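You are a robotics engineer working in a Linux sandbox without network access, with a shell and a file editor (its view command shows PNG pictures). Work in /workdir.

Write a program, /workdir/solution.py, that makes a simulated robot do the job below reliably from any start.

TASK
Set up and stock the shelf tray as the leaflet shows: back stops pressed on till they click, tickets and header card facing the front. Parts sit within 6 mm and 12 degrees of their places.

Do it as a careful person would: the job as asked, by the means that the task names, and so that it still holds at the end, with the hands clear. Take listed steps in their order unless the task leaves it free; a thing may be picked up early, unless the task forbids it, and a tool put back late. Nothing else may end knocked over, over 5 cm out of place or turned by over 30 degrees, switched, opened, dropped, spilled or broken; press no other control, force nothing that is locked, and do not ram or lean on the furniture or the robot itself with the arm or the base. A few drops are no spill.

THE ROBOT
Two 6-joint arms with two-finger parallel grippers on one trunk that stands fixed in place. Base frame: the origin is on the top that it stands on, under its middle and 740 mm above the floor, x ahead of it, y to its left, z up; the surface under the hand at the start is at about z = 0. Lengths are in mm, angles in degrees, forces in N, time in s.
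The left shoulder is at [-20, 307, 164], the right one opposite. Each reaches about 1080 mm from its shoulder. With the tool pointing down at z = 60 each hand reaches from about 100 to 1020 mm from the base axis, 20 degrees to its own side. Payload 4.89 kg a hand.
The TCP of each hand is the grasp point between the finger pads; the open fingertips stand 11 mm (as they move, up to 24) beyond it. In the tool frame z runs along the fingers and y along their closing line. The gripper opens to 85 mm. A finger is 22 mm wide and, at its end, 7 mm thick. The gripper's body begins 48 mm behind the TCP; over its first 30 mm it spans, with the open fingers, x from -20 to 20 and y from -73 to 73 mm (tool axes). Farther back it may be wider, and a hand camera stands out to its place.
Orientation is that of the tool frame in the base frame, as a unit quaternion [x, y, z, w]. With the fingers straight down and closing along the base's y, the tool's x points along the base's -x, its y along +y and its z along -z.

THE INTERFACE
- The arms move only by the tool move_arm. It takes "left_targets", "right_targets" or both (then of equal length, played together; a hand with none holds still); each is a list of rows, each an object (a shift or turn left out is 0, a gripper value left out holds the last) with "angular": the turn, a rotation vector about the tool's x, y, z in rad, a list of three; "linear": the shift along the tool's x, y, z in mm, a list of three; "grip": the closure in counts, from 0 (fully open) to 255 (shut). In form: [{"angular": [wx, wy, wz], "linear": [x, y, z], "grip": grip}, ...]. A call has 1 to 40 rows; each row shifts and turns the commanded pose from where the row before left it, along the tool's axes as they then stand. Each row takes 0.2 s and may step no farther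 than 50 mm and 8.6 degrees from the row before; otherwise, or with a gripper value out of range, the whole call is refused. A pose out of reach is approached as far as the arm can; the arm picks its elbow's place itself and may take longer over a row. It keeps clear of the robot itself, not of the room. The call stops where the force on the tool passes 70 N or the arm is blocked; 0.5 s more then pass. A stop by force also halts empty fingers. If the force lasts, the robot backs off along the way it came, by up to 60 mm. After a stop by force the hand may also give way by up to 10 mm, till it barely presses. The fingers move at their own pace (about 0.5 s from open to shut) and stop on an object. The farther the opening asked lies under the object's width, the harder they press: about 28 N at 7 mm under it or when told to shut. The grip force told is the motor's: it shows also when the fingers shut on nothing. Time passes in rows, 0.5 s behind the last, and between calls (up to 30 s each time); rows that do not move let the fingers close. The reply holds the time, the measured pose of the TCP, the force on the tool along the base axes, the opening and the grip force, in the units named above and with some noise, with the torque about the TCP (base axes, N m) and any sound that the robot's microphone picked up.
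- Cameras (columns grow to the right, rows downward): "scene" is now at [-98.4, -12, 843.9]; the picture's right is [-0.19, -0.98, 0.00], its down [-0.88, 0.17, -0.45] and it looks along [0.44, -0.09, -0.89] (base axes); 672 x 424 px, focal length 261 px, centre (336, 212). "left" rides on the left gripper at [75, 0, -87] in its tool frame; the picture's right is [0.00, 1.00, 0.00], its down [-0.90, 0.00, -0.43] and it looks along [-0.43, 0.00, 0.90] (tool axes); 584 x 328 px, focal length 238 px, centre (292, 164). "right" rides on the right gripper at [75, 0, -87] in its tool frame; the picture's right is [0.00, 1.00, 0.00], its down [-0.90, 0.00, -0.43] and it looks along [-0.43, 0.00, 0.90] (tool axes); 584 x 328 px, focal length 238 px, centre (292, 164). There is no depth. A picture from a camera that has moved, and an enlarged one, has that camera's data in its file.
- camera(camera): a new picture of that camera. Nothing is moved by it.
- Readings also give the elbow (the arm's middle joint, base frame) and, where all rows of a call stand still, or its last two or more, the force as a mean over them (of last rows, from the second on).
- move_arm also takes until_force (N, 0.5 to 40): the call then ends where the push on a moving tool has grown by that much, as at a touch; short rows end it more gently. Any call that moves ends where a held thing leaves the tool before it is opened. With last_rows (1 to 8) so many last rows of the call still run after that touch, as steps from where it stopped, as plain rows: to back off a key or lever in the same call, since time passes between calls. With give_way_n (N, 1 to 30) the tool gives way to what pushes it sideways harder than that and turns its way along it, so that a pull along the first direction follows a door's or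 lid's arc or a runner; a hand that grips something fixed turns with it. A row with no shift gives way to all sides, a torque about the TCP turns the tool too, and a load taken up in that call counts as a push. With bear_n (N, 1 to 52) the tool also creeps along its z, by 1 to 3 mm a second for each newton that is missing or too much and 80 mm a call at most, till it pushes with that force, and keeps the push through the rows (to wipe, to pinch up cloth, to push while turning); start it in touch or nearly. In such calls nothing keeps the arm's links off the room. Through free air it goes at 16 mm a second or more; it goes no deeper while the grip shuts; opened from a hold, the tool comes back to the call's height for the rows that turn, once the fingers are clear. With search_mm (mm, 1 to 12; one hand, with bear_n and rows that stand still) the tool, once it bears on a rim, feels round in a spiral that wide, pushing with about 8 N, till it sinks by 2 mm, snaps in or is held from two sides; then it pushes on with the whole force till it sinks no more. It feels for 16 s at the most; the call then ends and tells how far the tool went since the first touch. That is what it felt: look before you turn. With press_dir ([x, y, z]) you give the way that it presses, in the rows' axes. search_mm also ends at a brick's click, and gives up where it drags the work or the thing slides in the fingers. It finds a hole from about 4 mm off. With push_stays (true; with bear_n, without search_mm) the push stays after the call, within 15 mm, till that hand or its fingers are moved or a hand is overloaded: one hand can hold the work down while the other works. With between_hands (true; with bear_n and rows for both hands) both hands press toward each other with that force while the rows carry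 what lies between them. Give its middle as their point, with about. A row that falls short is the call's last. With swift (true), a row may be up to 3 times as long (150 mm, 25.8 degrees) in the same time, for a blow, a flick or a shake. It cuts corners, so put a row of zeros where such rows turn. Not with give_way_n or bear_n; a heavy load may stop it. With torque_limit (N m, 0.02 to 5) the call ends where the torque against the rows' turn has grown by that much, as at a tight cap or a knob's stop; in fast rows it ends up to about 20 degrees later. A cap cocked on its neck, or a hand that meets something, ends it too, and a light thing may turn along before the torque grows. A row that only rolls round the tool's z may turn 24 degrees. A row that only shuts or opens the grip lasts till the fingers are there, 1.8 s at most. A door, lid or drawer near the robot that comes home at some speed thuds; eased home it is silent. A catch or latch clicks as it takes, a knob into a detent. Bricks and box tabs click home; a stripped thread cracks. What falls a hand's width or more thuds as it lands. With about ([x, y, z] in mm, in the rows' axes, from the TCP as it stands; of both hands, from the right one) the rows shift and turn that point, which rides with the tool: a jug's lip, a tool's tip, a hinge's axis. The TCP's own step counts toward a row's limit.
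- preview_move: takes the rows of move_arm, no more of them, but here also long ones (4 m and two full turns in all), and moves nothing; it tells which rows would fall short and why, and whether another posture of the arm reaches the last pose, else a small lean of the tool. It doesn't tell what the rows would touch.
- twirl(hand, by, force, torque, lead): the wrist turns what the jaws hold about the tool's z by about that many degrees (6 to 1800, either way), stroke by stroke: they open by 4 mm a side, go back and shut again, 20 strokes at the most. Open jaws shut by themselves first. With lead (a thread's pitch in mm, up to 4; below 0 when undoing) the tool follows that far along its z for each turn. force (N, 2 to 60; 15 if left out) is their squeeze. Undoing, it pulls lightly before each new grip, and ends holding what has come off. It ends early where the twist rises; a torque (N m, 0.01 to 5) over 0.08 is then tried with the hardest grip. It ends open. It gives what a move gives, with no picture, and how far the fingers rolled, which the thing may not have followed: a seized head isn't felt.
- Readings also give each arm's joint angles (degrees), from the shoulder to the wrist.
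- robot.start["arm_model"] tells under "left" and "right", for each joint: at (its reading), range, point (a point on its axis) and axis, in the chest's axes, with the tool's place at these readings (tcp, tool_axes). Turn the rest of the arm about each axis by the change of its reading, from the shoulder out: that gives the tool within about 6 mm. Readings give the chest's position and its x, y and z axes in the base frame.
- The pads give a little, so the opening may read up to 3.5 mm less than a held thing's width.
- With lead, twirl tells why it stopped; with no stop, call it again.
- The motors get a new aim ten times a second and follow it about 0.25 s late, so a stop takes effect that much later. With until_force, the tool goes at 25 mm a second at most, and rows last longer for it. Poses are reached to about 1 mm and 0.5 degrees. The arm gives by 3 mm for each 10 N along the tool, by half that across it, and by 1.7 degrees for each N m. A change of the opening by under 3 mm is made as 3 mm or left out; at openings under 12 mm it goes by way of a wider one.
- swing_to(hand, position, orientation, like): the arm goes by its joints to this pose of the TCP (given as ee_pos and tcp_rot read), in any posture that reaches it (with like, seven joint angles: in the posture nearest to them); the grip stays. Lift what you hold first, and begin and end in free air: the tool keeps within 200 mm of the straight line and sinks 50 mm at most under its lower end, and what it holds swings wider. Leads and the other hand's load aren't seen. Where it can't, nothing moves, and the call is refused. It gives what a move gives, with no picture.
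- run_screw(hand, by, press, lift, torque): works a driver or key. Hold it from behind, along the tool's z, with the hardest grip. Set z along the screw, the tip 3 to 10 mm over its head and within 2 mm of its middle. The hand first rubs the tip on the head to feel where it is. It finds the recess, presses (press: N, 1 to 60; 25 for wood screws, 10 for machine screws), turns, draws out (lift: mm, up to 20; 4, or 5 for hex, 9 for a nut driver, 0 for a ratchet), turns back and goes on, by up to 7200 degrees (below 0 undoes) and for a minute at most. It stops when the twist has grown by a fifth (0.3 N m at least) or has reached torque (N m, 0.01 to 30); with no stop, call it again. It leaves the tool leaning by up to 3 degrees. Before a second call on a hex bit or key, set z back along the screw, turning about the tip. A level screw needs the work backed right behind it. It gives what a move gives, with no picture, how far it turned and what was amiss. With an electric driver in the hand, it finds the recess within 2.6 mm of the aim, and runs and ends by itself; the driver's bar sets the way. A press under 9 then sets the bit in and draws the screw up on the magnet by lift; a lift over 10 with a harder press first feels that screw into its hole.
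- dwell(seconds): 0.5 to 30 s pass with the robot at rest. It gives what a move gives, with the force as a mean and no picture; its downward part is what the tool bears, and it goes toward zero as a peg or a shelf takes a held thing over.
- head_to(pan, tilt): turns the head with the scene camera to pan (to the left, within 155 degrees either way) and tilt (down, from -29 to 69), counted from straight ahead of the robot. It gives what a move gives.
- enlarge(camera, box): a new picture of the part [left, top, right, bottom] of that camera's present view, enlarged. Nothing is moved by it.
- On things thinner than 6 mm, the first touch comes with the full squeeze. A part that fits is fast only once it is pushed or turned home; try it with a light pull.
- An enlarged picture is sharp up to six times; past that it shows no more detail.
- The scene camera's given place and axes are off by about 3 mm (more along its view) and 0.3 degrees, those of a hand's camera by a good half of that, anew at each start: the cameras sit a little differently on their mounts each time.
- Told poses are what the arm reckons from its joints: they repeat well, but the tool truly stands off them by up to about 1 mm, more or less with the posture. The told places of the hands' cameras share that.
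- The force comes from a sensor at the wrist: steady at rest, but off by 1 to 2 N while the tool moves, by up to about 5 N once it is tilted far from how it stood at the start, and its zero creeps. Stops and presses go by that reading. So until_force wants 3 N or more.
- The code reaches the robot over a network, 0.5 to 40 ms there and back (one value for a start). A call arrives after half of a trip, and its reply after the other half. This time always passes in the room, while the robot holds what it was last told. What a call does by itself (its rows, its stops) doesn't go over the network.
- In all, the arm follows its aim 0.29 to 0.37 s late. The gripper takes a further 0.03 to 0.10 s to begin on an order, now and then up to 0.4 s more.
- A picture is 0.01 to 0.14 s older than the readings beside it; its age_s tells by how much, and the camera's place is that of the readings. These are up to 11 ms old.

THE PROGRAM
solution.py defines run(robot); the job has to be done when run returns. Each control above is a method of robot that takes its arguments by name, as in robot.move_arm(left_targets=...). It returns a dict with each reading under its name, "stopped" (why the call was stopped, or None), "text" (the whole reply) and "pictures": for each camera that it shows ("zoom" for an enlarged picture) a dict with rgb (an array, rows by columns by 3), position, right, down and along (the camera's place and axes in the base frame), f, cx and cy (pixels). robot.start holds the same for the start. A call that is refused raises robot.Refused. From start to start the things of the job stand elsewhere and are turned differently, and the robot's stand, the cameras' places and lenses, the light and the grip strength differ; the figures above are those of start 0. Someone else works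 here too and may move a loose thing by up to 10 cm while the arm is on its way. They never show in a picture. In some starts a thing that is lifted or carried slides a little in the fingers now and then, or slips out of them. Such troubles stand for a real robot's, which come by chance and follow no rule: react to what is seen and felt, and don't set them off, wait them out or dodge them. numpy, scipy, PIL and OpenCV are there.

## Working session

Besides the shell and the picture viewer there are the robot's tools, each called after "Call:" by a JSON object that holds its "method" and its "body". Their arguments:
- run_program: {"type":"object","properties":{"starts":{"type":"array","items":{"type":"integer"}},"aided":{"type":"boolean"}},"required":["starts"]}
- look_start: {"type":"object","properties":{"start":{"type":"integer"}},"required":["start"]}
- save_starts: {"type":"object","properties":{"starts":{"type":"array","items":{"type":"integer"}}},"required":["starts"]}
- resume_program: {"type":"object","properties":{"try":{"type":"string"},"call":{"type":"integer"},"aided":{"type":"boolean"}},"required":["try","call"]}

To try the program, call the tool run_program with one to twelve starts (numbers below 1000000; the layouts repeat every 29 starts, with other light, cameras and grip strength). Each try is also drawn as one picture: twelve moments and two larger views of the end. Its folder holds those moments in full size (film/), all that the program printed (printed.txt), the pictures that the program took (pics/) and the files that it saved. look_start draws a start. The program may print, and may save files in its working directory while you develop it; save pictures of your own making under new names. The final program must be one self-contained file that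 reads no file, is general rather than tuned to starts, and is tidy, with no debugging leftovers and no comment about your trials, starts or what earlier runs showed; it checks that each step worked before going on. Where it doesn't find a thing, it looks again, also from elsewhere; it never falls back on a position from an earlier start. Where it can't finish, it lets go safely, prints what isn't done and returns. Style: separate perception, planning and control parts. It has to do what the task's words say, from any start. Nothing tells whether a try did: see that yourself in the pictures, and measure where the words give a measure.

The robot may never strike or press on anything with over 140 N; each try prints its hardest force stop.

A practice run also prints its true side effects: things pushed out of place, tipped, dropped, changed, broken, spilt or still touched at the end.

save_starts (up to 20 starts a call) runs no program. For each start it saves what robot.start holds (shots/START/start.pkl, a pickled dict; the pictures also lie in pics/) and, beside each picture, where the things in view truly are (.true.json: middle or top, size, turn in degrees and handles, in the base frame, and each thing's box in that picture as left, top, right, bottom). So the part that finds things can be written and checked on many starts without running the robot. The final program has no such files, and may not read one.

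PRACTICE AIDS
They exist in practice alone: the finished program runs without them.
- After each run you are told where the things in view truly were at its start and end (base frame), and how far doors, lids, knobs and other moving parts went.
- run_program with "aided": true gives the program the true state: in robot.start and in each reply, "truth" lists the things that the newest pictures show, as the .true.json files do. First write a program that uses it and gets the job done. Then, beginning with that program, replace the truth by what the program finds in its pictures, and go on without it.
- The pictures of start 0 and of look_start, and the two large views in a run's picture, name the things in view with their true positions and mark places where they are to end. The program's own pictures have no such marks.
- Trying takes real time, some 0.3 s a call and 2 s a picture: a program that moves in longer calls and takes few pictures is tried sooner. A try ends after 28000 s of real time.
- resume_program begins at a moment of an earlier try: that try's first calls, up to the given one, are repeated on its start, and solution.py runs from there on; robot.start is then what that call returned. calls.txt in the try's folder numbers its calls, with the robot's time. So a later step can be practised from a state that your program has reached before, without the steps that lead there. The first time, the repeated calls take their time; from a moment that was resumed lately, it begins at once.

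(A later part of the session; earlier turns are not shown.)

```bash
cd /workdir/dev/src; cat a_geometry.py b_kit.py b_world.py c_body.py
```

```text
"""Sets up and stocks the shelf tray as its leaflet shows.

Sections: geometry, the kit, the robot's body, perception, planning, control, the job.
Lengths are in mm, angles in degrees; a pose is a 4 x 4 matrix in the base frame.
"""
import functools
import itertools
from dataclasses import dataclass, field

import cv2
import numpy as np
from scipy import ndimage
from scipy.optimize import least_squares
from scipy.spatial import ConvexHull
from scipy.spatial.transform import Rotation

# =====================================================================================
# GEOMETRY
# =====================================================================================

X, Y, Z = np.eye(3)


def unit(v):
    return v / (np.linalg.norm(v, axis=-1, keepdims=True) + 1e-12)


def frame(rotation=None, position=(0, 0, 0)):
    pose = np.eye(4)
    if rotation is not None:
        pose[:3, :3] = rotation
    pose[:3, 3] = position
    return pose


def shift(x=0.0, y=0.0, z=0.0):
    return frame(position=(x, y, z))


def turn(axis, degrees):
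    return frame(cv2.Rodrigues(np.radians(degrees) * np.asarray(axis, float))[0])


def inverse(pose):
    return frame(pose[:3, :3].T, -pose[:3, :3].T @ pose[:3, 3])


def apply(pose, points):
    return np.asarray(points, float) @ pose[:3, :3].T + pose[:3, 3]


def rotation_vector(pose):
    return Rotation.from_matrix(pose[:3, :3]).as_rotvec()


def heading(pose):
    return np.degrees(np.arctan2(pose[1, 0], pose[0, 0]))


def difference(a, b):
    """Distance and angle between two poses."""
    return (np.linalg.norm(a[:3, 3] - b[:3, 3]),
            np.degrees(np.linalg.norm(rotation_vector(inverse(a) @ b))))


def nudge(step):
    """The pose for a small step: three shifts, then a rotation vector in degrees."""
    return frame(cv2.Rodrigues(np.radians(np.asarray(step[3:], float)))[0], step[:3])


def between(a, b, share):
    """The pose that lies this share of the way from a to b."""
    spin = cv2.Rodrigues(rotation_vector(inverse(a) @ b) * share)[0]
    return frame(a[:3, :3] @ spin, a[:3, 3] + (b[:3, 3] - a[:3, 3]) * share)


DOWN = turn(Y, 180)


class Boxes:
    """A set of oriented boxes, for clearances and for lines of sight."""

    def __init__(self, centres, axes, halves):
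        self.centres, self.axes, self.halves = centres, axes, halves

    @classmethod
    def spanning(cls, *spans):
        """Boxes from (x0, x1, y0, y1, z0, z1) spans."""
        spans = np.array(spans, float).reshape(-1, 3, 2)
        return cls(spans.mean(2), np.tile(np.eye(3), (len(spans), 1, 1)),
                   np.abs(spans[..., 1] - spans[..., 0]) / 2)

    @classmethod
    def joined(cls, sets):
        sets = [cls.spanning(), *sets]
        return cls(*(np.concatenate([getattr(s, name) for s in sets])
                     for name in ("centres", "axes", "halves")))

    def __len__(self):
        return len(self.centres)

    def at(self, pose):
        return Boxes(apply(pose, self.centres), pose[:3, :3] @ self.axes, self.halves)

    def grown(self, by):
        return Boxes(self.centres, self.axes, self.halves + by)

    def corners(self):
        signs = np.array(list(itertools.product((-1, 1), repeat=3)))
        return self.centres[:, None] + (signs * self.halves[:, None]) @ self.axes.transpose(0, 2, 1)

    def local(self, points):
        """Points in the axes of each box: (boxes, points, 3)."""
        return (points[None] - self.centres[:, None]) @ self.axes

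    def distance(self, points):
        """Signed distance from each point to the nearest box."""
        out = np.abs(self.local(points)) - self.halves[:, None]
        gaps = np.linalg.norm(np.maximum(out, 0), axis=2) + np.minimum(out.max(2), 0)
        return gaps.min(0, initial=1e9)

    def hide(self, points, eye):
        """Which points cannot be seen from the eye."""
        start = self.local(points)
        ray = self.local(eye[None]) - start
        ray[np.abs(ray) < 1e-9] = 1e-9
        a, b = (-self.halves[:, None] - start) / ray, (self.halves[:, None] - start) / ray
        enter, leave = np.minimum(a, b).max(2), np.maximum(a, b).min(2)
        return ((enter < leave) & (leave > 0) & (leave < 1)).any(0)

    def clearance(self, other, limit=40.0):
        """Smallest gap to the other boxes by separating axes; the limit if it is wider."""
        if not len(self) or not len(other):
            return limit
        out = np.maximum(np.abs(other.local(self.centres)) - other.halves[:, None], 0)
        j, i = np.nonzero(np.linalg.norm(out, axis=2) < np.linalg.norm(self.halves, axis=1) + limit)
        if not len(i):
            return limit
        a, b = self.axes[i].transpose(0, 2, 1), other.axes[j].transpose(0, 2, 1)
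        crossed = np.cross(a[:, :, None], b[:, None]).reshape(-1, 9, 3)
        crossed[np.linalg.norm(crossed, axis=2) < 1e-3] = Z
        axes = np.concatenate([a, b, unit(crossed)], 1)
        gaps = (np.abs(axes @ (self.centres[i] - other.centres[j])[..., None])
                - np.abs(axes @ self.axes[i]) @ self.halves[i][..., None]
                - np.abs(axes @ other.axes[j]) @ other.halves[j][..., None])
        return min(limit, gaps.max(1).min())


def convex_edges(corners):
    """Edges of a convex body as (start, end, normal of one face, normal of the other)."""
    hull = ConvexHull(corners)
    edges = []
    for i, neighbours in enumerate(hull.neighbors):
        for j in neighbours:
            if j > i and hull.equations[i, :3] @ hull.equations[j, :3] < 0.999:
                a, b = np.intersect1d(hull.simplices[i], hull.simplices[j])
                edges.append((hull.points[a], hull.points[b], hull.equations[i, :3], hull.equations[j, :3]))
    return edges


class Outline:
    """Points along the edges of convex bodies, with the faces that meet there."""

    def __init__(self, bodies, spacing=3.0, lines=()):
        rows = []
        edges = [edge for body in bodies for edge in convex_edges(body)] + list(lines)
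        for a, b, one, other in edges:
            length = np.linalg.norm(b - a)
            count = int(np.clip(length / spacing, 3, 40))
            margin = min(1.5 / length, 0.3)
            rows += [(a + (b - a) * s, (b - a) / length, one, other)
                     for s in np.linspace(margin, 1 - margin, count)]
        self.points, self.tangents, self.one, self.other = np.array(rows).transpose(1, 0, 2)


# =====================================================================================
# THE KIT, as the leaflet draws it. A part's frame lies in its middle, with x along its
# length and z up; its front looks along -y. The plate's frame lies on its underside.
# =====================================================================================

FLOOR = 12.0                                # top of the plate
LANE = 74.1                                 # from one lane to the next
HOLDER_FLOOR = 8.0
COLOURS = ("purple", "green", "red")        # left to right, seen from the front


class Shape:
    """A rigid body: boxes for clearances and sight, an outline for fitting to pictures."""

    def __init__(self, spans, bodies=None, lines=(), spacing=3.0):
        self.boxes = Boxes.spanning(*spans)
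        self.bodies = self.boxes.corners() if bodies is None else np.array(bodies, float)
        self.outline = Outline(self.bodies, spacing, lines)
        self.corners = self.bodies.reshape(-1, 3)
        self.size = np.ptp(self.corners, axis=0)


def centred(length, depth, height):
    return (-length / 2, length / 2, -depth / 2, depth / 2, -height / 2, height / 2)


@dataclass
class Kind:
    name: str
    shape: Shape
    places: list            # (x, y, turn) on the plate
    rim: float              # how far what takes it stands above the plate's top
    has_front: bool = False

    @property
    def height(self):
        return self.shape.size[2]

    def seat(self, index):
        """Where the part belongs, in the plate's frame."""
        x, y, degrees = self.places[index]
        return shift(x, y, FLOOR + self.height / 2) @ turn(Z, degrees)


def lanes(y):
    return [(k * LANE, y, 0) for k in (-1, 0, 1)]


STOP = Kind("back stop", Shape([(-17, 17, -10, 10, -36, -20.2), (-21.8, 21.8, -3.8, 3.8, -20, 35.8)], spacing=2),
            lanes(0.6), 8)
DIVIDER = Kind("divider", Shape(
    [(-60, 60, -2, 2, -27.5, 12.5), (-52, 52, -2, 2, 12, 20), (-45, 45, -2, 2, 12, 27.5)],
    [[(s * x, y, z) for s in (-1, 1) for y in (-2, 2) for x, z in ((60, -27.5), (60, 12.5), (45, 27.5))]]),
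    [(k * LANE, 8.5, 90) for k in (-1.5, -0.5, 0.5, 1.5)], 12)
FENCE = Kind("fence", Shape([centred(226, 4, 36)]), [(0, -62.0, 0)], 12)
CARTON = Kind("carton", Shape([centred(58, 42, 88)]), lanes(-33.0), 0)
TICKET = Kind("ticket", Shape([centred(50, 4, 32)], spacing=2), lanes(-85.6), 8, True)
HEADER = Kind("header card", Shape([centred(200, 4, 130)]), [(0, 84.0, 0)], 24, True)
STEPS = (STOP, DIVIDER, FENCE, CARTON, TICKET, HEADER)


def plate_shape():
    """The plate with its three pegs and a slot for each thin part."""
    spans, lines = [(-135, 135, -95, 95, 0, FLOOR)], []
    spans += [(x - 11.9, x + 11.9, y - 4.9, y + 4.9, FLOOR, FLOOR + 7.5) for x, y, _ in STOP.places]
    for kind, wall, lip in ((TICKET, 3, 1.8), (DIVIDER, 3, 1.8), (FENCE, 3, 1.8), (HEADER, 4, 2.4)):
        length, width, top = kind.shape.size[0] / 2 + 0.5 + wall, 2.5 + wall, FLOOR + kind.rim
        for x, y, degrees in kind.places:
            along, across = (Y, X) if degrees else (X, Y)
            half = along * length + across * width
            spans.append((x - half[0], x + half[0], y - half[1], y + half[1], FLOOR, top))
            for side in (-1, 1):
                middle = np.array([x, y, top]) + across * side * (width - lip)
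                lines.append((middle - along * (length - 3), middle + along * (length - 3), Z, Z))
    return Shape(spans, lines=lines, spacing=4.0)


PLATE = plate_shape()


@dataclass(eq=False)
class Holder:
    """One slot of a wooden holder; its frame lies on the table under the slot's middle."""
    kind: Kind
    pose: np.ndarray

    @property
    def boxes(self):
        half, rim = self.kind.shape.size[0] / 2, 40 if self.kind is HEADER else 20
        return Boxes.spanning((-half - 12, half + 12, -24, 24, 0, HOLDER_FLOOR),
                              (-half - 3.5, half + 3.5, -5.5, 5.5, HOLDER_FLOOR, rim)).at(self.pose)

    def takes(self, kind):
        return kind is self.kind or (self.kind is not HEADER and kind.shape.size[0] < self.kind.shape.size[0])

    def seat(self, kind):
        return self.pose @ shift(z=HOLDER_FLOOR + kind.height / 2)


@dataclass(eq=False)
class Part:
    kind: Kind
    colour: str
    pose: np.ndarray
    holder: Holder = None
    place: int = None       # which of its kind's places on the plate it fills

    @property
    def name(self):
        return f"{self.colour} {self.kind.name}"

    @property
    def boxes(self):
        return self.kind.shape.boxes.at(self.pose)

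    @property
    def upright(self):
        return self.pose[2, 2] > 0.9


@dataclass
class World:
    """What is known about the things on the table."""
    plate: np.ndarray = None
    parts: list = field(default_factory=list)
    holders: list = field(default_factory=list)
    fixtures: list = field(default_factory=lambda: [MAST_FOOT])

    def obstacles(self, without=None):
        """Everything but one part; the table itself is left out."""
        plate = [] if self.plate is None else [PLATE.boxes.at(self.plate)]
        return Boxes.joined(plate + self.fixtures + [holder.boxes for holder in self.holders]
                            + [part.boxes for part in self.parts if part is not without])

    def placed(self, kind, index):
        return next((part for part in self.parts if part.kind is kind and part.place == index), None)


# =====================================================================================
# THE ROBOT'S BODY. The left arm mirrors the right one; joints are the six that move.
# =====================================================================================

SIDES = ("left", "right")
MIRROR = np.diag([1.0, -1.0, 1.0, 1.0])
SHOULDER = np.array([60.0, -420.0, 164.0])
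UPPER_ARM, FOREARM, WRIST_OFFSET, WRIST, HAND = 425.0, 392.0, 134.0, 100.0, 242.0
JOINT_RANGES = np.array([(-170, 170), (-95, 112), (2, 164), (-66, 273), (-170, 170), (-175, 175)])
OPEN = 85.2
CAMERA_MOUNT = frame(np.array([(0, 1, 0), (-0.9027, 0, -0.4302), (-0.4302, 0, 0.9027)]).T, (75, 0, -87.5))


def other(side):
    return SIDES[side == "left"]


def mirrored(side, pose):
    return MIRROR @ pose @ MIRROR if side == "left" else pose


def base_of(side):
    return mirrored(side, frame(position=SHOULDER))[:3, 3]


class Balls:
    """A set of spheres."""

    def __init__(self, centres, radii):
        self.centres, self.radii = centres, radii

    @classmethod
    def along(cls, *links):
        """Spheres along (start, end, radius, count) links."""
        return cls(np.concatenate([np.linspace(a, b, count) for a, b, _, count in links]),
                   np.concatenate([np.full(count, radius) for _, _, radius, count in links]))

    @classmethod
    def joined(cls, sets):
        return cls(np.concatenate([s.centres for s in sets]), np.concatenate([s.radii for s in sets]))

    def __getitem__(self, rows):
        return Balls(self.centres[rows], self.radii[rows])

    def clearance(self, other):
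        if isinstance(other, Boxes):
            return (other.distance(self.centres) - self.radii).min()
        return (np.linalg.norm(self.centres[:, None] - other.centres, axis=2)
                - self.radii[:, None] - other.radii).min()

    def hide(self, points, eye, margin=0.0):
        """Which points cannot be seen from the eye."""
        lengths = np.linalg.norm(points - eye, axis=1)
        depths = np.clip(unit(points - eye) @ (self.centres - eye).T, 0, lengths[:, None])
        return (((self.centres - eye) ** 2).sum(1) - depths ** 2 < (self.radii + margin) ** 2).any(1)


MAST = Balls.along(((-15, 0, 94), (-175, 0, 820), 20, 30))
MAST_FOOT = Boxes.spanning((-105, 73, -25, 25, 88, 109), (-48, 48, -48, 48, 0, 60), (-35, 35, -35, 35, 60, 88))


class Posture:
    """An arm at given joint angles: its tool's pose and its links."""

    ROOT, MOVING, FOREARM, WRIST = slice(0, 22), slice(5, None), slice(26, 36), slice(39, None)

    def __init__(self, side, joints):
        self.side, self.joints = side, np.asarray(joints, float)
        pan, lift, bend, pitch, lean, _ = np.radians(self.joints)
        ahead, aside = np.array([(np.cos(pan), np.sin(pan), 0), (-np.sin(pan), np.cos(pan), 0)])
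        upper, fore, wrist, above = (np.sin(a) * ahead + np.cos(a) * Z for a in (
            lift, lift + bend, lift + bend - pitch + np.pi / 2, lift + bend - pitch))
        down = -above * np.sin(lean) + aside * np.cos(lean)
        elbow = SHOULDER + UPPER_ARM * upper
        fore_end = elbow + FOREARM * fore
        hinge = fore_end + WRIST_OFFSET * aside
        flange = hinge + WRIST * wrist
        tool = frame(np.column_stack([-wrist, np.cross(wrist, down), down]), flange + HAND * down)
        self.tool = mirrored(side, tool @ turn(Z, self.joints[5]))
        self.links = Balls.along(
            (SHOULDER - 150 * Z, SHOULDER + 20 * Z, 64, 5), (SHOULDER + 40 * aside, SHOULDER + 160 * aside, 62, 4),
            (SHOULDER + 138 * aside, elbow + 138 * aside, 52, 13), (elbow + 27 * aside, elbow + 150 * aside, 58, 4),
            (elbow + 7 * aside, fore_end + 7 * aside, 42, 13), (fore_end - 13 * aside, hinge, 42, 5),
            (hinge - 12 * wrist, flange + 10 * wrist, 42, 5), (flange - 20 * down, flange + 80 * down, 42, 5))
        if side == "left":
            self.links.centres[:, 1] *= -1

    @classmethod
    def reaching(cls, side, pose):
        """The elbow-up posture that puts the tool there, or None."""
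        pose = mirrored(side, pose)
        down = pose[:3, 2]
        flange = pose[:3, 3] - HAND * down - SHOULDER
        radius = np.hypot(*flange[:2])
        if radius < WRIST_OFFSET + 10:
            return None
        pan = np.arctan2(flange[1], flange[0]) - np.arcsin(WRIST_OFFSET / radius)
        ahead, aside = np.array([(np.cos(pan), np.sin(pan), 0), (-np.sin(pan), np.cos(pan), 0)])
        wrist = unit(np.cross(down, aside))
        out, up = (flange - WRIST * wrist) @ ahead, (flange - WRIST * wrist)[2]
        cosine = (out ** 2 + up ** 2 - UPPER_ARM ** 2 - FOREARM ** 2) / (2 * UPPER_ARM * FOREARM)
        if abs(cosine) > 0.97 or abs(down @ aside) > 0.93:
            return None
        bend = np.arccos(cosine)
        lift = np.arctan2(out, up) - np.arctan2(FOREARM * np.sin(bend), UPPER_ARM + FOREARM * cosine)
        joints = np.degrees([(pan + np.pi) % (2 * np.pi) - np.pi, lift, bend,
                             lift + bend - np.arctan2(-wrist[2], wrist @ ahead), np.arccos(down @ aside),
                             np.arctan2(pose[:3, 0] @ np.cross(wrist, down), -pose[:3, 0] @ wrist)])
        if (joints < JOINT_RANGES[:, 0] + 4).any() or (joints > JOINT_RANGES[:, 1] - 4).any():
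            return None
        return cls(side, joints)


def fingertip(gap):
    """How far the fingertips stand beyond the TCP."""
    return np.interp(gap, (5, 25, 45, 65, 85), (24.1, 23.6, 21.6, 17.7, 10.9))


@functools.lru_cache(maxsize=None)
def gripper(gap):
    """The gripper's boxes in the tool's frame."""
    tip, inner = fingertip(gap), gap / 2
    spans = [(-20, 20, -42, 42, -103, -49), (-35, 35, -35, 35, -140, -103),
             (-55, -31, -15, 15, -120, -84), (30, 98, -14, 14, -118, -82)]
    for half, near, far, back, front in ((11, inner, inner + 7, tip - 37.5, tip),
                                         (8, inner + 5, inner + 13.5, tip - 37.5, tip - 6.5),
                                         (14, inner + 5, inner + 22, tip - 45, tip - 26),
                                         (14, inner + 5, inner + 33, tip - 62, tip - 38),
                                         (18, 20, 63 + gap / 8.5, -85, tip - 60)):
        spans += [(-half, half, s * near, s * far, back, front) for s in (-1, 1)]
    return Boxes.spanning(*spans)


OPEN_HAND = gripper(OPEN)
```

```bash
cd /workdir/dev/src; cat d_fit.py f_plan.py
```

```text
def camera_pose(picture):
    return frame(np.column_stack([picture[k] for k in ("right", "down", "along")]), picture["position"])


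class View:
    """One picture, with the camera's pose corrected for the error of its mount."""

    def __init__(self, picture, mount_error, gains=np.ones(3)):
        self.told = camera_pose(picture)
        self.pose = self.told @ nudge(mount_error)
        self.focal, self.centre = picture["f"], np.array([picture["cx"], picture["cy"]])
        self.rgb = np.asarray(picture["rgb"], np.float32) * gains.astype(np.float32)
        self.size = np.array(self.rgb.shape[1::-1])
        self.tones = cv2.GaussianBlur(np.log(self.rgb + 25), (0, 0), 0.8)
        self.blockers, self.arms = Boxes.spanning(), MAST

    @property
    def eye(self):
        return self.pose[:3, 3]

    def project(self, points):
        """Pixels of the points, and how many mm a pixel spans there."""
        local = apply(inverse(self.pose), points)
        scale = np.maximum(local[..., 2], 1e-3) / self.focal
        return local[..., :2] / scale[..., None] + self.centre, scale

    def covers(self, pixels, margin=2):
        return ((pixels > margin) & (pixels < self.size - margin)).all(-1)


def sample(image, pixels):
    """The image's values at a two-dimensional array of pixel positions."""
    return cv2.remap(image, (pixels - 0.5).astype(np.float32), None, cv2.INTER_LINEAR,
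                     borderMode=cv2.BORDER_REPLICATE)


class EdgeScan:
    """Looks across the visible edges of a shape in one view for edges in the picture."""

    def __init__(self, view, shape, pose, reach, others, member=None):
        line, spin = shape.outline, pose[:3, :3].T
        points = apply(pose, line.points)
        sight = unit(view.eye - points)
        facing = [(n @ spin * sight).sum(1) > 0.02 for n in (line.one, line.other)]
        pixels, _ = view.project(points)
        keep = np.nonzero((facing[0] | facing[1]) & view.covers(pixels))[0]
        solid = Boxes.joined([shape.boxes.grown(-0.25).at(pose), view.blockers, others])
        keep = keep[~(solid.hide(points[keep], view.eye) | view.arms.hide(points[keep], view.eye))]
        self.view, self.count = view, len(keep)
        self.local, self.points = line.points[keep], points[keep]
        if not self.count:
            return
        self.pixels, self.scale = view.project(self.points)
        along = unit(view.project(self.points + line.tangents[keep] @ spin)[0] - self.pixels)
        outward = view.project(self.points + (line.one + line.other)[keep] @ spin)[0] - self.pixels
        across = along[:, ::-1] * (1, -1)
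        self.across = across * np.where((across * outward).sum(1) < 0, -1, 1)[:, None]
        self.step = 0.5 * np.median(self.scale)
        half = int(np.ceil(reach / self.step)) + 4
        self.offsets = np.arange(-half, half + 1) * self.step
        spots = self.pixels[:, None] + self.across[:, None] * (self.offsets / self.scale[:, None])[..., None]
        tones = sum(sample(view.tones, spots + k * along[:, None]) for k in (-1.5, 0, 1.5)) / 3
        slope = np.linalg.norm(np.gradient(tones, axis=1), axis=2) * 2
        before, after = np.roll(slope, 1, 1), np.roll(slope, -1, 1)
        self.strength = slope ** 2 / (slope ** 2 + 0.035 ** 2) * ((slope >= before) & (slope > after))
        self.strength[:, [0, -1]] = 0
        self.peaks = self.offsets + self.step * np.clip(
            0.5 * (before - after) / (before - 2 * slope + after - 1e-9), -0.5, 0.5)
        if member is not None:
            fits = sample(member, spots)
            inner, outer = np.roll(fits, 4, 1), np.roll(fits, -4, 1)
            crease = (facing[0] & facing[1])[keep, None]
            self.strength *= inner * np.where(crease, 0.6 * outer, 1 - 0.6 * outer)

    def motion(self, points):
        """How far across the edges (mm) the scan's points have gone if they now lie there."""
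        return ((self.view.project(points)[0] - self.pixels) * self.across).sum(1) * self.scale

    def response(self, blur):
        """Nearness to an edge of the picture, at each offset."""
        spread = max(blur, 2 * self.step) / self.step
        taps = np.arange(-int(2 * spread) - 1, int(2 * spread) + 2)
        shape = np.exp(-0.5 * (taps / spread) ** 2)
        return np.max([w * np.roll(self.strength, k, 1) for k, w in zip(taps, shape)], 0)

    def nearest(self, expected, width):
        """Offset and weight of the likeliest edge near the expected offsets."""
        width = max(width, 2 * self.step)
        weights = self.strength * np.exp(-0.5 * ((self.peaks - expected[:, None]) / width) ** 2)
        rows, best = np.arange(self.count), weights.argmax(1)
        return self.peaks[rows, best], weights[rows, best]


@dataclass
class Fit:
    pose: np.ndarray
    support: float = 0.0        # share of the visible outline that lies on an edge
    count: int = 0
    doubt: np.ndarray = None    # rough error along each free direction
    scans: list = ()


def fit_outline(views, shape, pose, freedoms, reach, others=None, colour=None, pivot=None):
    """Moves a shape till its edges lie on the pictures' edges.

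    freedoms are steps (see nudge) in the pivot's frame; the search covers plus and minus
    each of them, and reach is the farthest that this moves an edge.
    """
    others = Boxes.spanning() if others is None else others
    pivot = frame(position=pose[:3, 3]) if pivot is None else pivot
    freedoms = np.array(freedoms, float)
    amounts = np.zeros(len(freedoms))

    def moved(amounts):
        return pivot @ nudge(amounts @ freedoms) @ inverse(pivot) @ pose

    def scan(reach):
        scans = [EdgeScan(v, shape, moved(amounts), reach, others, colour and v.member(colour)) for v in views]
        scans = [s for s in scans if s.count]
        return scans, [np.column_stack([s.motion(apply(moved(amounts + 0.01 * e), s.local)) / 0.01
                                        for e in np.eye(len(freedoms))]) for s in scans]

    scans, slopes = scan(reach)
    if sum(s.count for s in scans) < 8:
        return Fit(pose, doubt=np.full(len(freedoms), 99.0))
    levers = np.percentile(np.abs(np.concatenate(slopes)), 90, axis=0)
    pace = max(0.45, reach / 11, 2 * min(s.step for s in scans))
    grid = np.array(list(itertools.product(
        *[np.linspace(-1, 1, 2 * int(np.clip(np.ceil(lever / pace), 1, 12)) + 1) for lever in levers])))
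    scores = np.zeros(len(grid))
    for s, slope in zip(scans, slopes):
        rows = np.arange(0, s.count, 1 + s.count // 500)
        columns = np.rint(grid @ slope[rows].T / s.step).astype(int) + len(s.offsets) // 2
        scores += s.response(0.6 * pace)[rows, np.clip(columns, 0, len(s.offsets) - 1)].mean(1) * s.count
    amounts = grid[np.argmax(scores * (1 - 0.01 * (grid ** 2).sum(1)))]

    scans, slopes = scan(2.5 * pace)
    if sum(s.count for s in scans) < 8:
        return Fit(pose, doubt=np.full(len(freedoms), 99.0))
    slope, more = np.concatenate(slopes), np.zeros(len(freedoms))
    noise = np.concatenate([np.maximum(s.scale, 0.3) for s in scans])
    for width in np.geomspace(pace, 0.3, 6):
        found, weights = np.concatenate([s.nearest(k @ more, width) for s, k in zip(scans, slopes)], 1)
        weighted = slope * (weights / noise ** 2 / 6)[:, None]
        normal = weighted.T @ slope + np.eye(len(freedoms))
        more = np.linalg.solve(normal, weighted.T @ found - amounts)
    doubt = np.sqrt(np.diag(np.linalg.inv(normal))) * np.abs(freedoms).max(1)
    return Fit(moved(amounts + more), weights.mean(), len(weights), doubt, scans)


def on_table(shift_by, turn_by):
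    """The freedoms of a thing that rests on the table."""
    return [(shift_by, 0, 0, 0, 0, 0), (0, shift_by, 0, 0, 0, 0), (0, 0, 0, 0, 0, turn_by)]


def calibrate(views, plate, others):
    """The error of a hand camera's mount and the plate's pose, from views with the hand turned."""
    values = np.zeros(9)
    spreads = np.array([5, 5, 2, 1.8, 1.8, 1.8, 0.15, 0.15, 0.15])

    def plate_at(values):
        return plate @ shift(*values[:2]) @ turn(Z, values[2])

    for reach in (7.0, 2.0, 1.2):
        marks = []
        for view in views:
            view.pose = view.told @ nudge(values[3:])
            fit = fit_outline([view], PLATE, plate_at(values), on_table(reach, reach / 5), 1.3 * reach, others)
            if fit.support > 0.3:
                scan = EdgeScan(view, PLATE, fit.pose, 2.0, others)
                offsets, weights = scan.nearest(np.zeros(scan.count), 0.5)
                marks.append((scan, offsets, np.sqrt(weights / 12) / np.maximum(scan.scale, 0.4)))
        if len(marks) < 3:
            return None

        def misses(values):
            for scan, _, _ in marks:
                scan.view.pose = scan.view.told @ nudge(values[3:])
            return np.concatenate([(scan.motion(apply(plate_at(values), scan.local)) - offsets) * weights
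                                   for scan, offsets, weights in marks] + [0.3 * values / spreads])

        values = least_squares(misses, values, loss="soft_l1", f_scale=0.2, x_scale=spreads, max_nfev=20).x
    return values[3:], plate_at(values)


# =====================================================================================
# PLANNING
# =====================================================================================

TABLE = Boxes.spanning((-2000, 2000, -2000, 2000, -100, 0))
TRAVEL_MARGIN = 18.0        # between the hand with its load and the room, on the way
GRASP_MARGIN = 1.2          # between the fingers and the neighbours of what they take


@dataclass(eq=False)
class Grasp:
    tool: np.ndarray        # in the part's frame
    width: float
    opening: float          # of the fingers on their way to the part
    cost: float
    final: bool             # fit for putting the part into the tray

    @property
    def release(self):
        return max(self.width + 6, 14)


def pinches(spot, closing, approach, width, cost, final):
    """The grasps whose fingertips end at the spot, coming along the approach."""
    for axis, (play, more) in itertools.product((closing, -closing), ((13, 0), (7, 5))):
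        tool = frame(np.column_stack([np.cross(axis, approach), axis, approach]), spot)
        yield Grasp(tool @ shift(z=-fingertip(width)), width, max(width + play, 13), cost + more, final)


# Closing axis, depth of the fingertips, offsets across, leans, cost, fit for the tray.
GRASP_STYLES = {
    STOP.name: [(Y, 28, (0,), (0, 15), 0, True), (Y, 28, (0,), (30, 45), 2, False),
                (X, 28, (0,), (0, 20, 40), 3, False)],
    DIVIDER.name: [(Y, 22, (22,), (0, 15, 30), 0, True), (Y, 22, (36,), (0, 15, 30), 3, True)],
    FENCE.name: [(Y, 18, (0,), (0, 15, 30), 0, True), (Y, 18, (LANE,), (0, 15), 4, True)],
    CARTON.name: [(Y, 13.5, (0,), (0,), 0, True), (Y, 24, (0, 14), (0, 20, 40), 1, False),
                  (X, 24, (0, 8), (0, 20, 40), 2, False)],
    TICKET.name: [(X, 16, (0,), (0, 10, 20, 30), 0, True)],
    HEADER.name: [(Y, 28, (0,), (0, 15, 30), 0, True)],
}


def both_signs(values):
    return sorted({sign * value for value in values for sign in (-1, 1)})


def upright_grasps(kind):
    for closing, depth, offsets, leans, cost, final in GRASP_STYLES[kind.name]:
        width = 8.0 if kind is STOP and closing is Y else kind.shape.size @ closing
        for offset, lean in itertools.product(both_signs(offsets), both_signs(leans)):
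            approach = apply(turn(closing, lean), -Z)
            height = kind.height / 2 - depth + 8 + 5.5 * abs(np.sin(np.radians(lean)))
            spot = offset * np.cross(closing, Z) + height * Z + 8 * approach
            yield from pinches(spot, closing, approach, width,
                               cost + abs(lean) / 8 + (abs(offset) - offsets[0]) / 5, final)


def lying_grasps(part, leans):
    """Grasps on a lying part; at a lean above zero the hand is over the part's top end."""
    up = part.pose[2, :3]
    closing = X if abs(up[0]) < 0.5 else Y
    along = unit(Z - up * up[2])
    top = apply(part.pose, part.kind.shape.corners)[:, 2].max()
    for order, lean in enumerate(np.radians(leans)):
        height = max(2.2 + 11 * abs(np.sin(lean)), top - 20)
        spot = (-8 if part.kind is STOP else 0) * Z + up * (height - part.pose[2, 3])
        yield from pinches(spot, closing, -np.cos(lean) * up - np.sin(lean) * along,
                           part.kind.shape.size @ closing, order / 2, False)


@dataclass
class Spot:
    """Somewhere to set a part down."""
    pose: np.ndarray
    place: int = None
    holder: Holder = None


@dataclass
class Shaft:
    """A clear way straight down to a pose of the tool, and the rests that leave it clear."""
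    tool: np.ndarray
    rests: list
    cost: float


@dataclass
class Carry:
    side: str
    part: Part
    grasp: Grasp
    spot: Spot
    pick: Shaft
    put: Shaft
    cost: float


def slack(posture, hand, obstacles, margin):
    """By how much an arm keeps clear of the room and of itself; below zero it doesn't."""
    if posture is None:
        return -99.0
    links, hand = posture.links, hand.at(posture.tool)
    root = links[posture.ROOT]
    return min(hand.clearance(obstacles, margin + 30) - margin, links[posture.MOVING].clearance(obstacles) - 8,
               root.clearance(links[posture.WRIST]) - 30, root.clearance(hand) - 15,
               links[posture.FOREARM].clearance(hand) - 15, MAST.clearance(hand) - 18, MAST.clearance(links) - 12)


def slack_between(posture, hand, neighbour):
    """The same for the other arm, whose hand is taken as empty."""
    hand, far_hand = hand.at(posture.tool), OPEN_HAND.at(neighbour.tool)
    return min(neighbour.links.clearance(posture.links), neighbour.links.clearance(hand),
               posture.links.clearance(far_hand), hand.clearance(far_hand, 60)) - 25


class Planner:
    """Chooses hands, grasps and ways. An arm that doesn't work waits upright in a rest posture."""

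    def __init__(self, world):
        self.world = world
        self.random = np.random.default_rng(0)
        self.rests = {side: self.rest_postures(side) for side in SIDES}

    def obstacles(self, without=None):
        return Boxes.joined([TABLE, self.world.obstacles(without)])

    def rest_postures(self, side):
        obstacles, rests = self.obstacles(), [Posture(side, (0, 0, 30, 30, 90, 0))]
        for pans in (range(-15, -166, -15), range(15, 166, 15)):
            postures = (Posture(side, (pan, 0, 30, 30, 90, 0)) for pan in pans)
            clear = list(itertools.takewhile(lambda p: slack(p, OPEN_HAND, obstacles, 30) > 10, postures))
            rests += clear[::-3]
        return rests

    def rests_beside(self, postures, hand):
        """The other arm's rests that leave room for these postures."""
        return [rest for rest in self.rests[other(postures[0].side)]
                if all(slack_between(posture, hand, rest) >= 0 for posture in postures)]

    def free(self, side, tool, hand):
        """The posture for a pose in the open, or None."""
        posture = Posture.reaching(side, tool)
        clear = slack(posture, hand, self.obstacles(), TRAVEL_MARGIN) >= 0 and self.rests_beside([posture], hand)
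        return posture if clear else None

    def shaft(self, side, tool, gap, width, obstacles):
        postures = [Posture.reaching(side, shift(z=up) @ tool) for up in (0, 100, 20, 45, 70)]
        if None in postures:
            return None
        least = 99.0
        for posture, opening in [(posture, gap) for posture in postures] + [(postures[0], width)]:
            least = min(least, slack(posture, gripper(opening), obstacles, GRASP_MARGIN))
            if least < 0:
                return None
        rests = self.rests_beside(postures[:2], gripper(gap))
        reach = np.linalg.norm(tool[:2, 3] - base_of(side)[:2])
        cost = (6 / (1 + least) + max(0, reach - 750) / 80 + (postures[0].joints[5] / 170) ** 4
                + 2 * (1 - len(rests) / len(self.rests[other(side)])))
        return Shaft(tool, rests, cost) if rests else None

    def picks(self, part, grasps):
        """The grasps that a hand can come down to, cheapest first, as (side, grasp, shaft)."""
        obstacles = self.obstacles(part)
        for grasp, side in itertools.product(sorted(grasps, key=lambda grasp: grasp.cost), SIDES):
            shaft = self.shaft(side, part.pose @ grasp.tool, grasp.opening, grasp.width, obstacles)
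            if shaft:
                yield side, grasp, shaft

    def best_carry(self, part, picks, spots):
        obstacles, best = self.obstacles(part), None
        for side, grasp, pick in picks:
            if best and grasp.cost > best.cost - 1:
                break
            for spot in spots:
                put = self.shaft(side, spot.pose @ grasp.tool, grasp.release, grasp.width, obstacles)
                if put:
                    cost = grasp.cost + pick.cost + put.cost + difference(part.pose, spot.pose)[1] / 180
                    if not best or cost < best.cost:
                        best = Carry(side, part, grasp, spot, pick, put, cost)
        return best

    def free_points(self, part):
        """Open points on the table, the roomiest near the part first."""
        points = np.array([(x, y, 10.0) for x in range(120, 600, 30) for y in range(-450, 451, 30)])
        room = np.minimum(self.world.obstacles(part).distance(points), 110)
        away = np.min([np.linalg.norm((points - base_of(side))[:, :2], axis=1) for side in SIDES], 0)
        worth = room - 0.15 * np.linalg.norm(points - part.pose[:3, 3], axis=1) + 0.6 * np.minimum(away, 380)
        chosen = []
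        for i in np.argsort(-worth):
            if room[i] > 52 and away[i] > 180 and all(np.linalg.norm(points[i, :2] - p) > 80 for p in chosen):
                chosen.append(points[i, :2])
        return chosen[:10]

    def way_stations(self, part, flat):
        """Groups of like spots where the part can wait to be taken anew."""
        kind = part.kind
        if flat or kind in (STOP, CARTON):
            rest = frame(part.pose[:3, :3], (0, 0, part.pose[2, 3])) if flat else shift(z=kind.height / 2)
            return [[Spot(shift(*point) @ turn(Z, degrees + flip) @ rest) for flip in ((0,) if flat else (0, 180))]
                    for point in self.free_points(part) for degrees in range(0, 360 if flat else 180, 60)]
        taken = [other.holder for other in self.world.parts]
        return [[Spot(holder.seat(kind) @ turn(Z, flip), holder=holder)] for holder in self.world.holders
                if holder not in taken and holder.takes(kind) for flip in (0, 180)]

    def plan(self, part, index, stops=2):
        """The next carry towards a place on the plate, by at most so many way stations."""
        if part.upright:
            seat = self.world.plate @ part.kind.seat(index)
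            spots = [Spot(seat @ turn(Z, flip), index) for flip in ((0,) if part.kind.has_front else (0, 180))]
            carry = self.best_carry(part, self.picks(part, (g for g in upright_grasps(part.kind) if g.final)), spots)
            return carry or (stops and self.detour(part, index, upright_grasps(part.kind), False, 0)) or None
        carry = stops and self.detour(part, index, lying_grasps(part, (50, 60, 40, 70, 30)), False, 0)
        if not carry and stops > 1:
            carry = self.detour(part, index, lying_grasps(part, (0, 20, -20, 40, -40)), True, 1)
        return carry or None

    def detour(self, part, index, grasps, flat, stops):
        """The best carry to a way station from which the part can go on."""
        picks = list(itertools.islice(self.picks(part, grasps), 12))
        options, pose, holder = [], part.pose, part.holder
        for spots in self.way_stations(part, flat) if picks else ():
            first = self.best_carry(part, picks, spots)
            if first:
                part.pose, part.holder = first.spot.pose, first.spot.holder
                second = self.plan(part, index, stops)
                part.pose, part.holder = pose, holder
                if second:
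                    first.cost += second.cost
                    options.append(first)
            if len(options) >= 3:
                break
        return min(options, key=lambda carry: carry.cost, default=None)

    def route(self, start, goal, hand, neighbour, without=None):
        """Legs of tool poses from one posture to another, or None."""
        obstacles = self.obstacles(without)

        def room(posture):
            own = slack(posture, hand, obstacles, TRAVEL_MARGIN)
            return own if posture is None else min(own, slack_between(posture, hand, neighbour))

        def swing(a, b):
            count = int(np.ceil(np.abs(a.joints - b.joints) @ (1, 1, 0.7, 0.4, 0.4, 0.25) / 2)) + 1
            return [Posture(a.side, joints) for joints in np.linspace(a.joints, b.joints, count + 1)]

        def clear(postures):
            return all(room(postures[i]) >= 0 for i in self.random.permutation(len(postures)))

        def rises(end):
            """Straight ways up from an end that come out into the open."""
            way, least = [end], min(room(end), -TRAVEL_MARGIN) - 3
            while room(way[-1]) >= least and (len(way) == 1 or way[-1].tool[2, 3] < 520):
                if room(way[-1]) >= 0:
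                    yield list(way)
                way.append(Posture.reaching(end.side, shift(z=20) @ way[-1].tool))

        def legs(*ways):
            return [[posture.tool for posture in way] for way in ways if len(way) > 1]

        ups, downs = list(rises(start)), list(rises(goal))
        if not ups or not downs:
            return None
        pairs = [[min(ways, key=lambda way: abs(way[-1].tool[2, 3] - height)) for ways in (ups, downs)]
                 for height in range(40, 541, 25)]
        for up, down in pairs:
            across = swing(up[-1], down[-1])
            if clear(across):
                return legs(up, across, down[::-1])
        for _ in range(400):
            up, down = pairs[self.random.integers(len(pairs))]
            joints = up[-1].joints + (down[-1].joints - up[-1].joints) * self.random.uniform(-0.1, 1.1, 6)
            joints[:3] += self.random.normal(0, 18, 3)
            joints[3:5] = joints[1] + joints[2], 90
            via = Posture.reaching(start.side, Posture(start.side, joints).tool)
            if room(via) >= 0 and clear(swing(up[-1], via)) and clear(swing(via, down[-1])):
                return legs(up, swing(up[-1], via), swing(via, down[-1]), down[::-1])
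        return None
```

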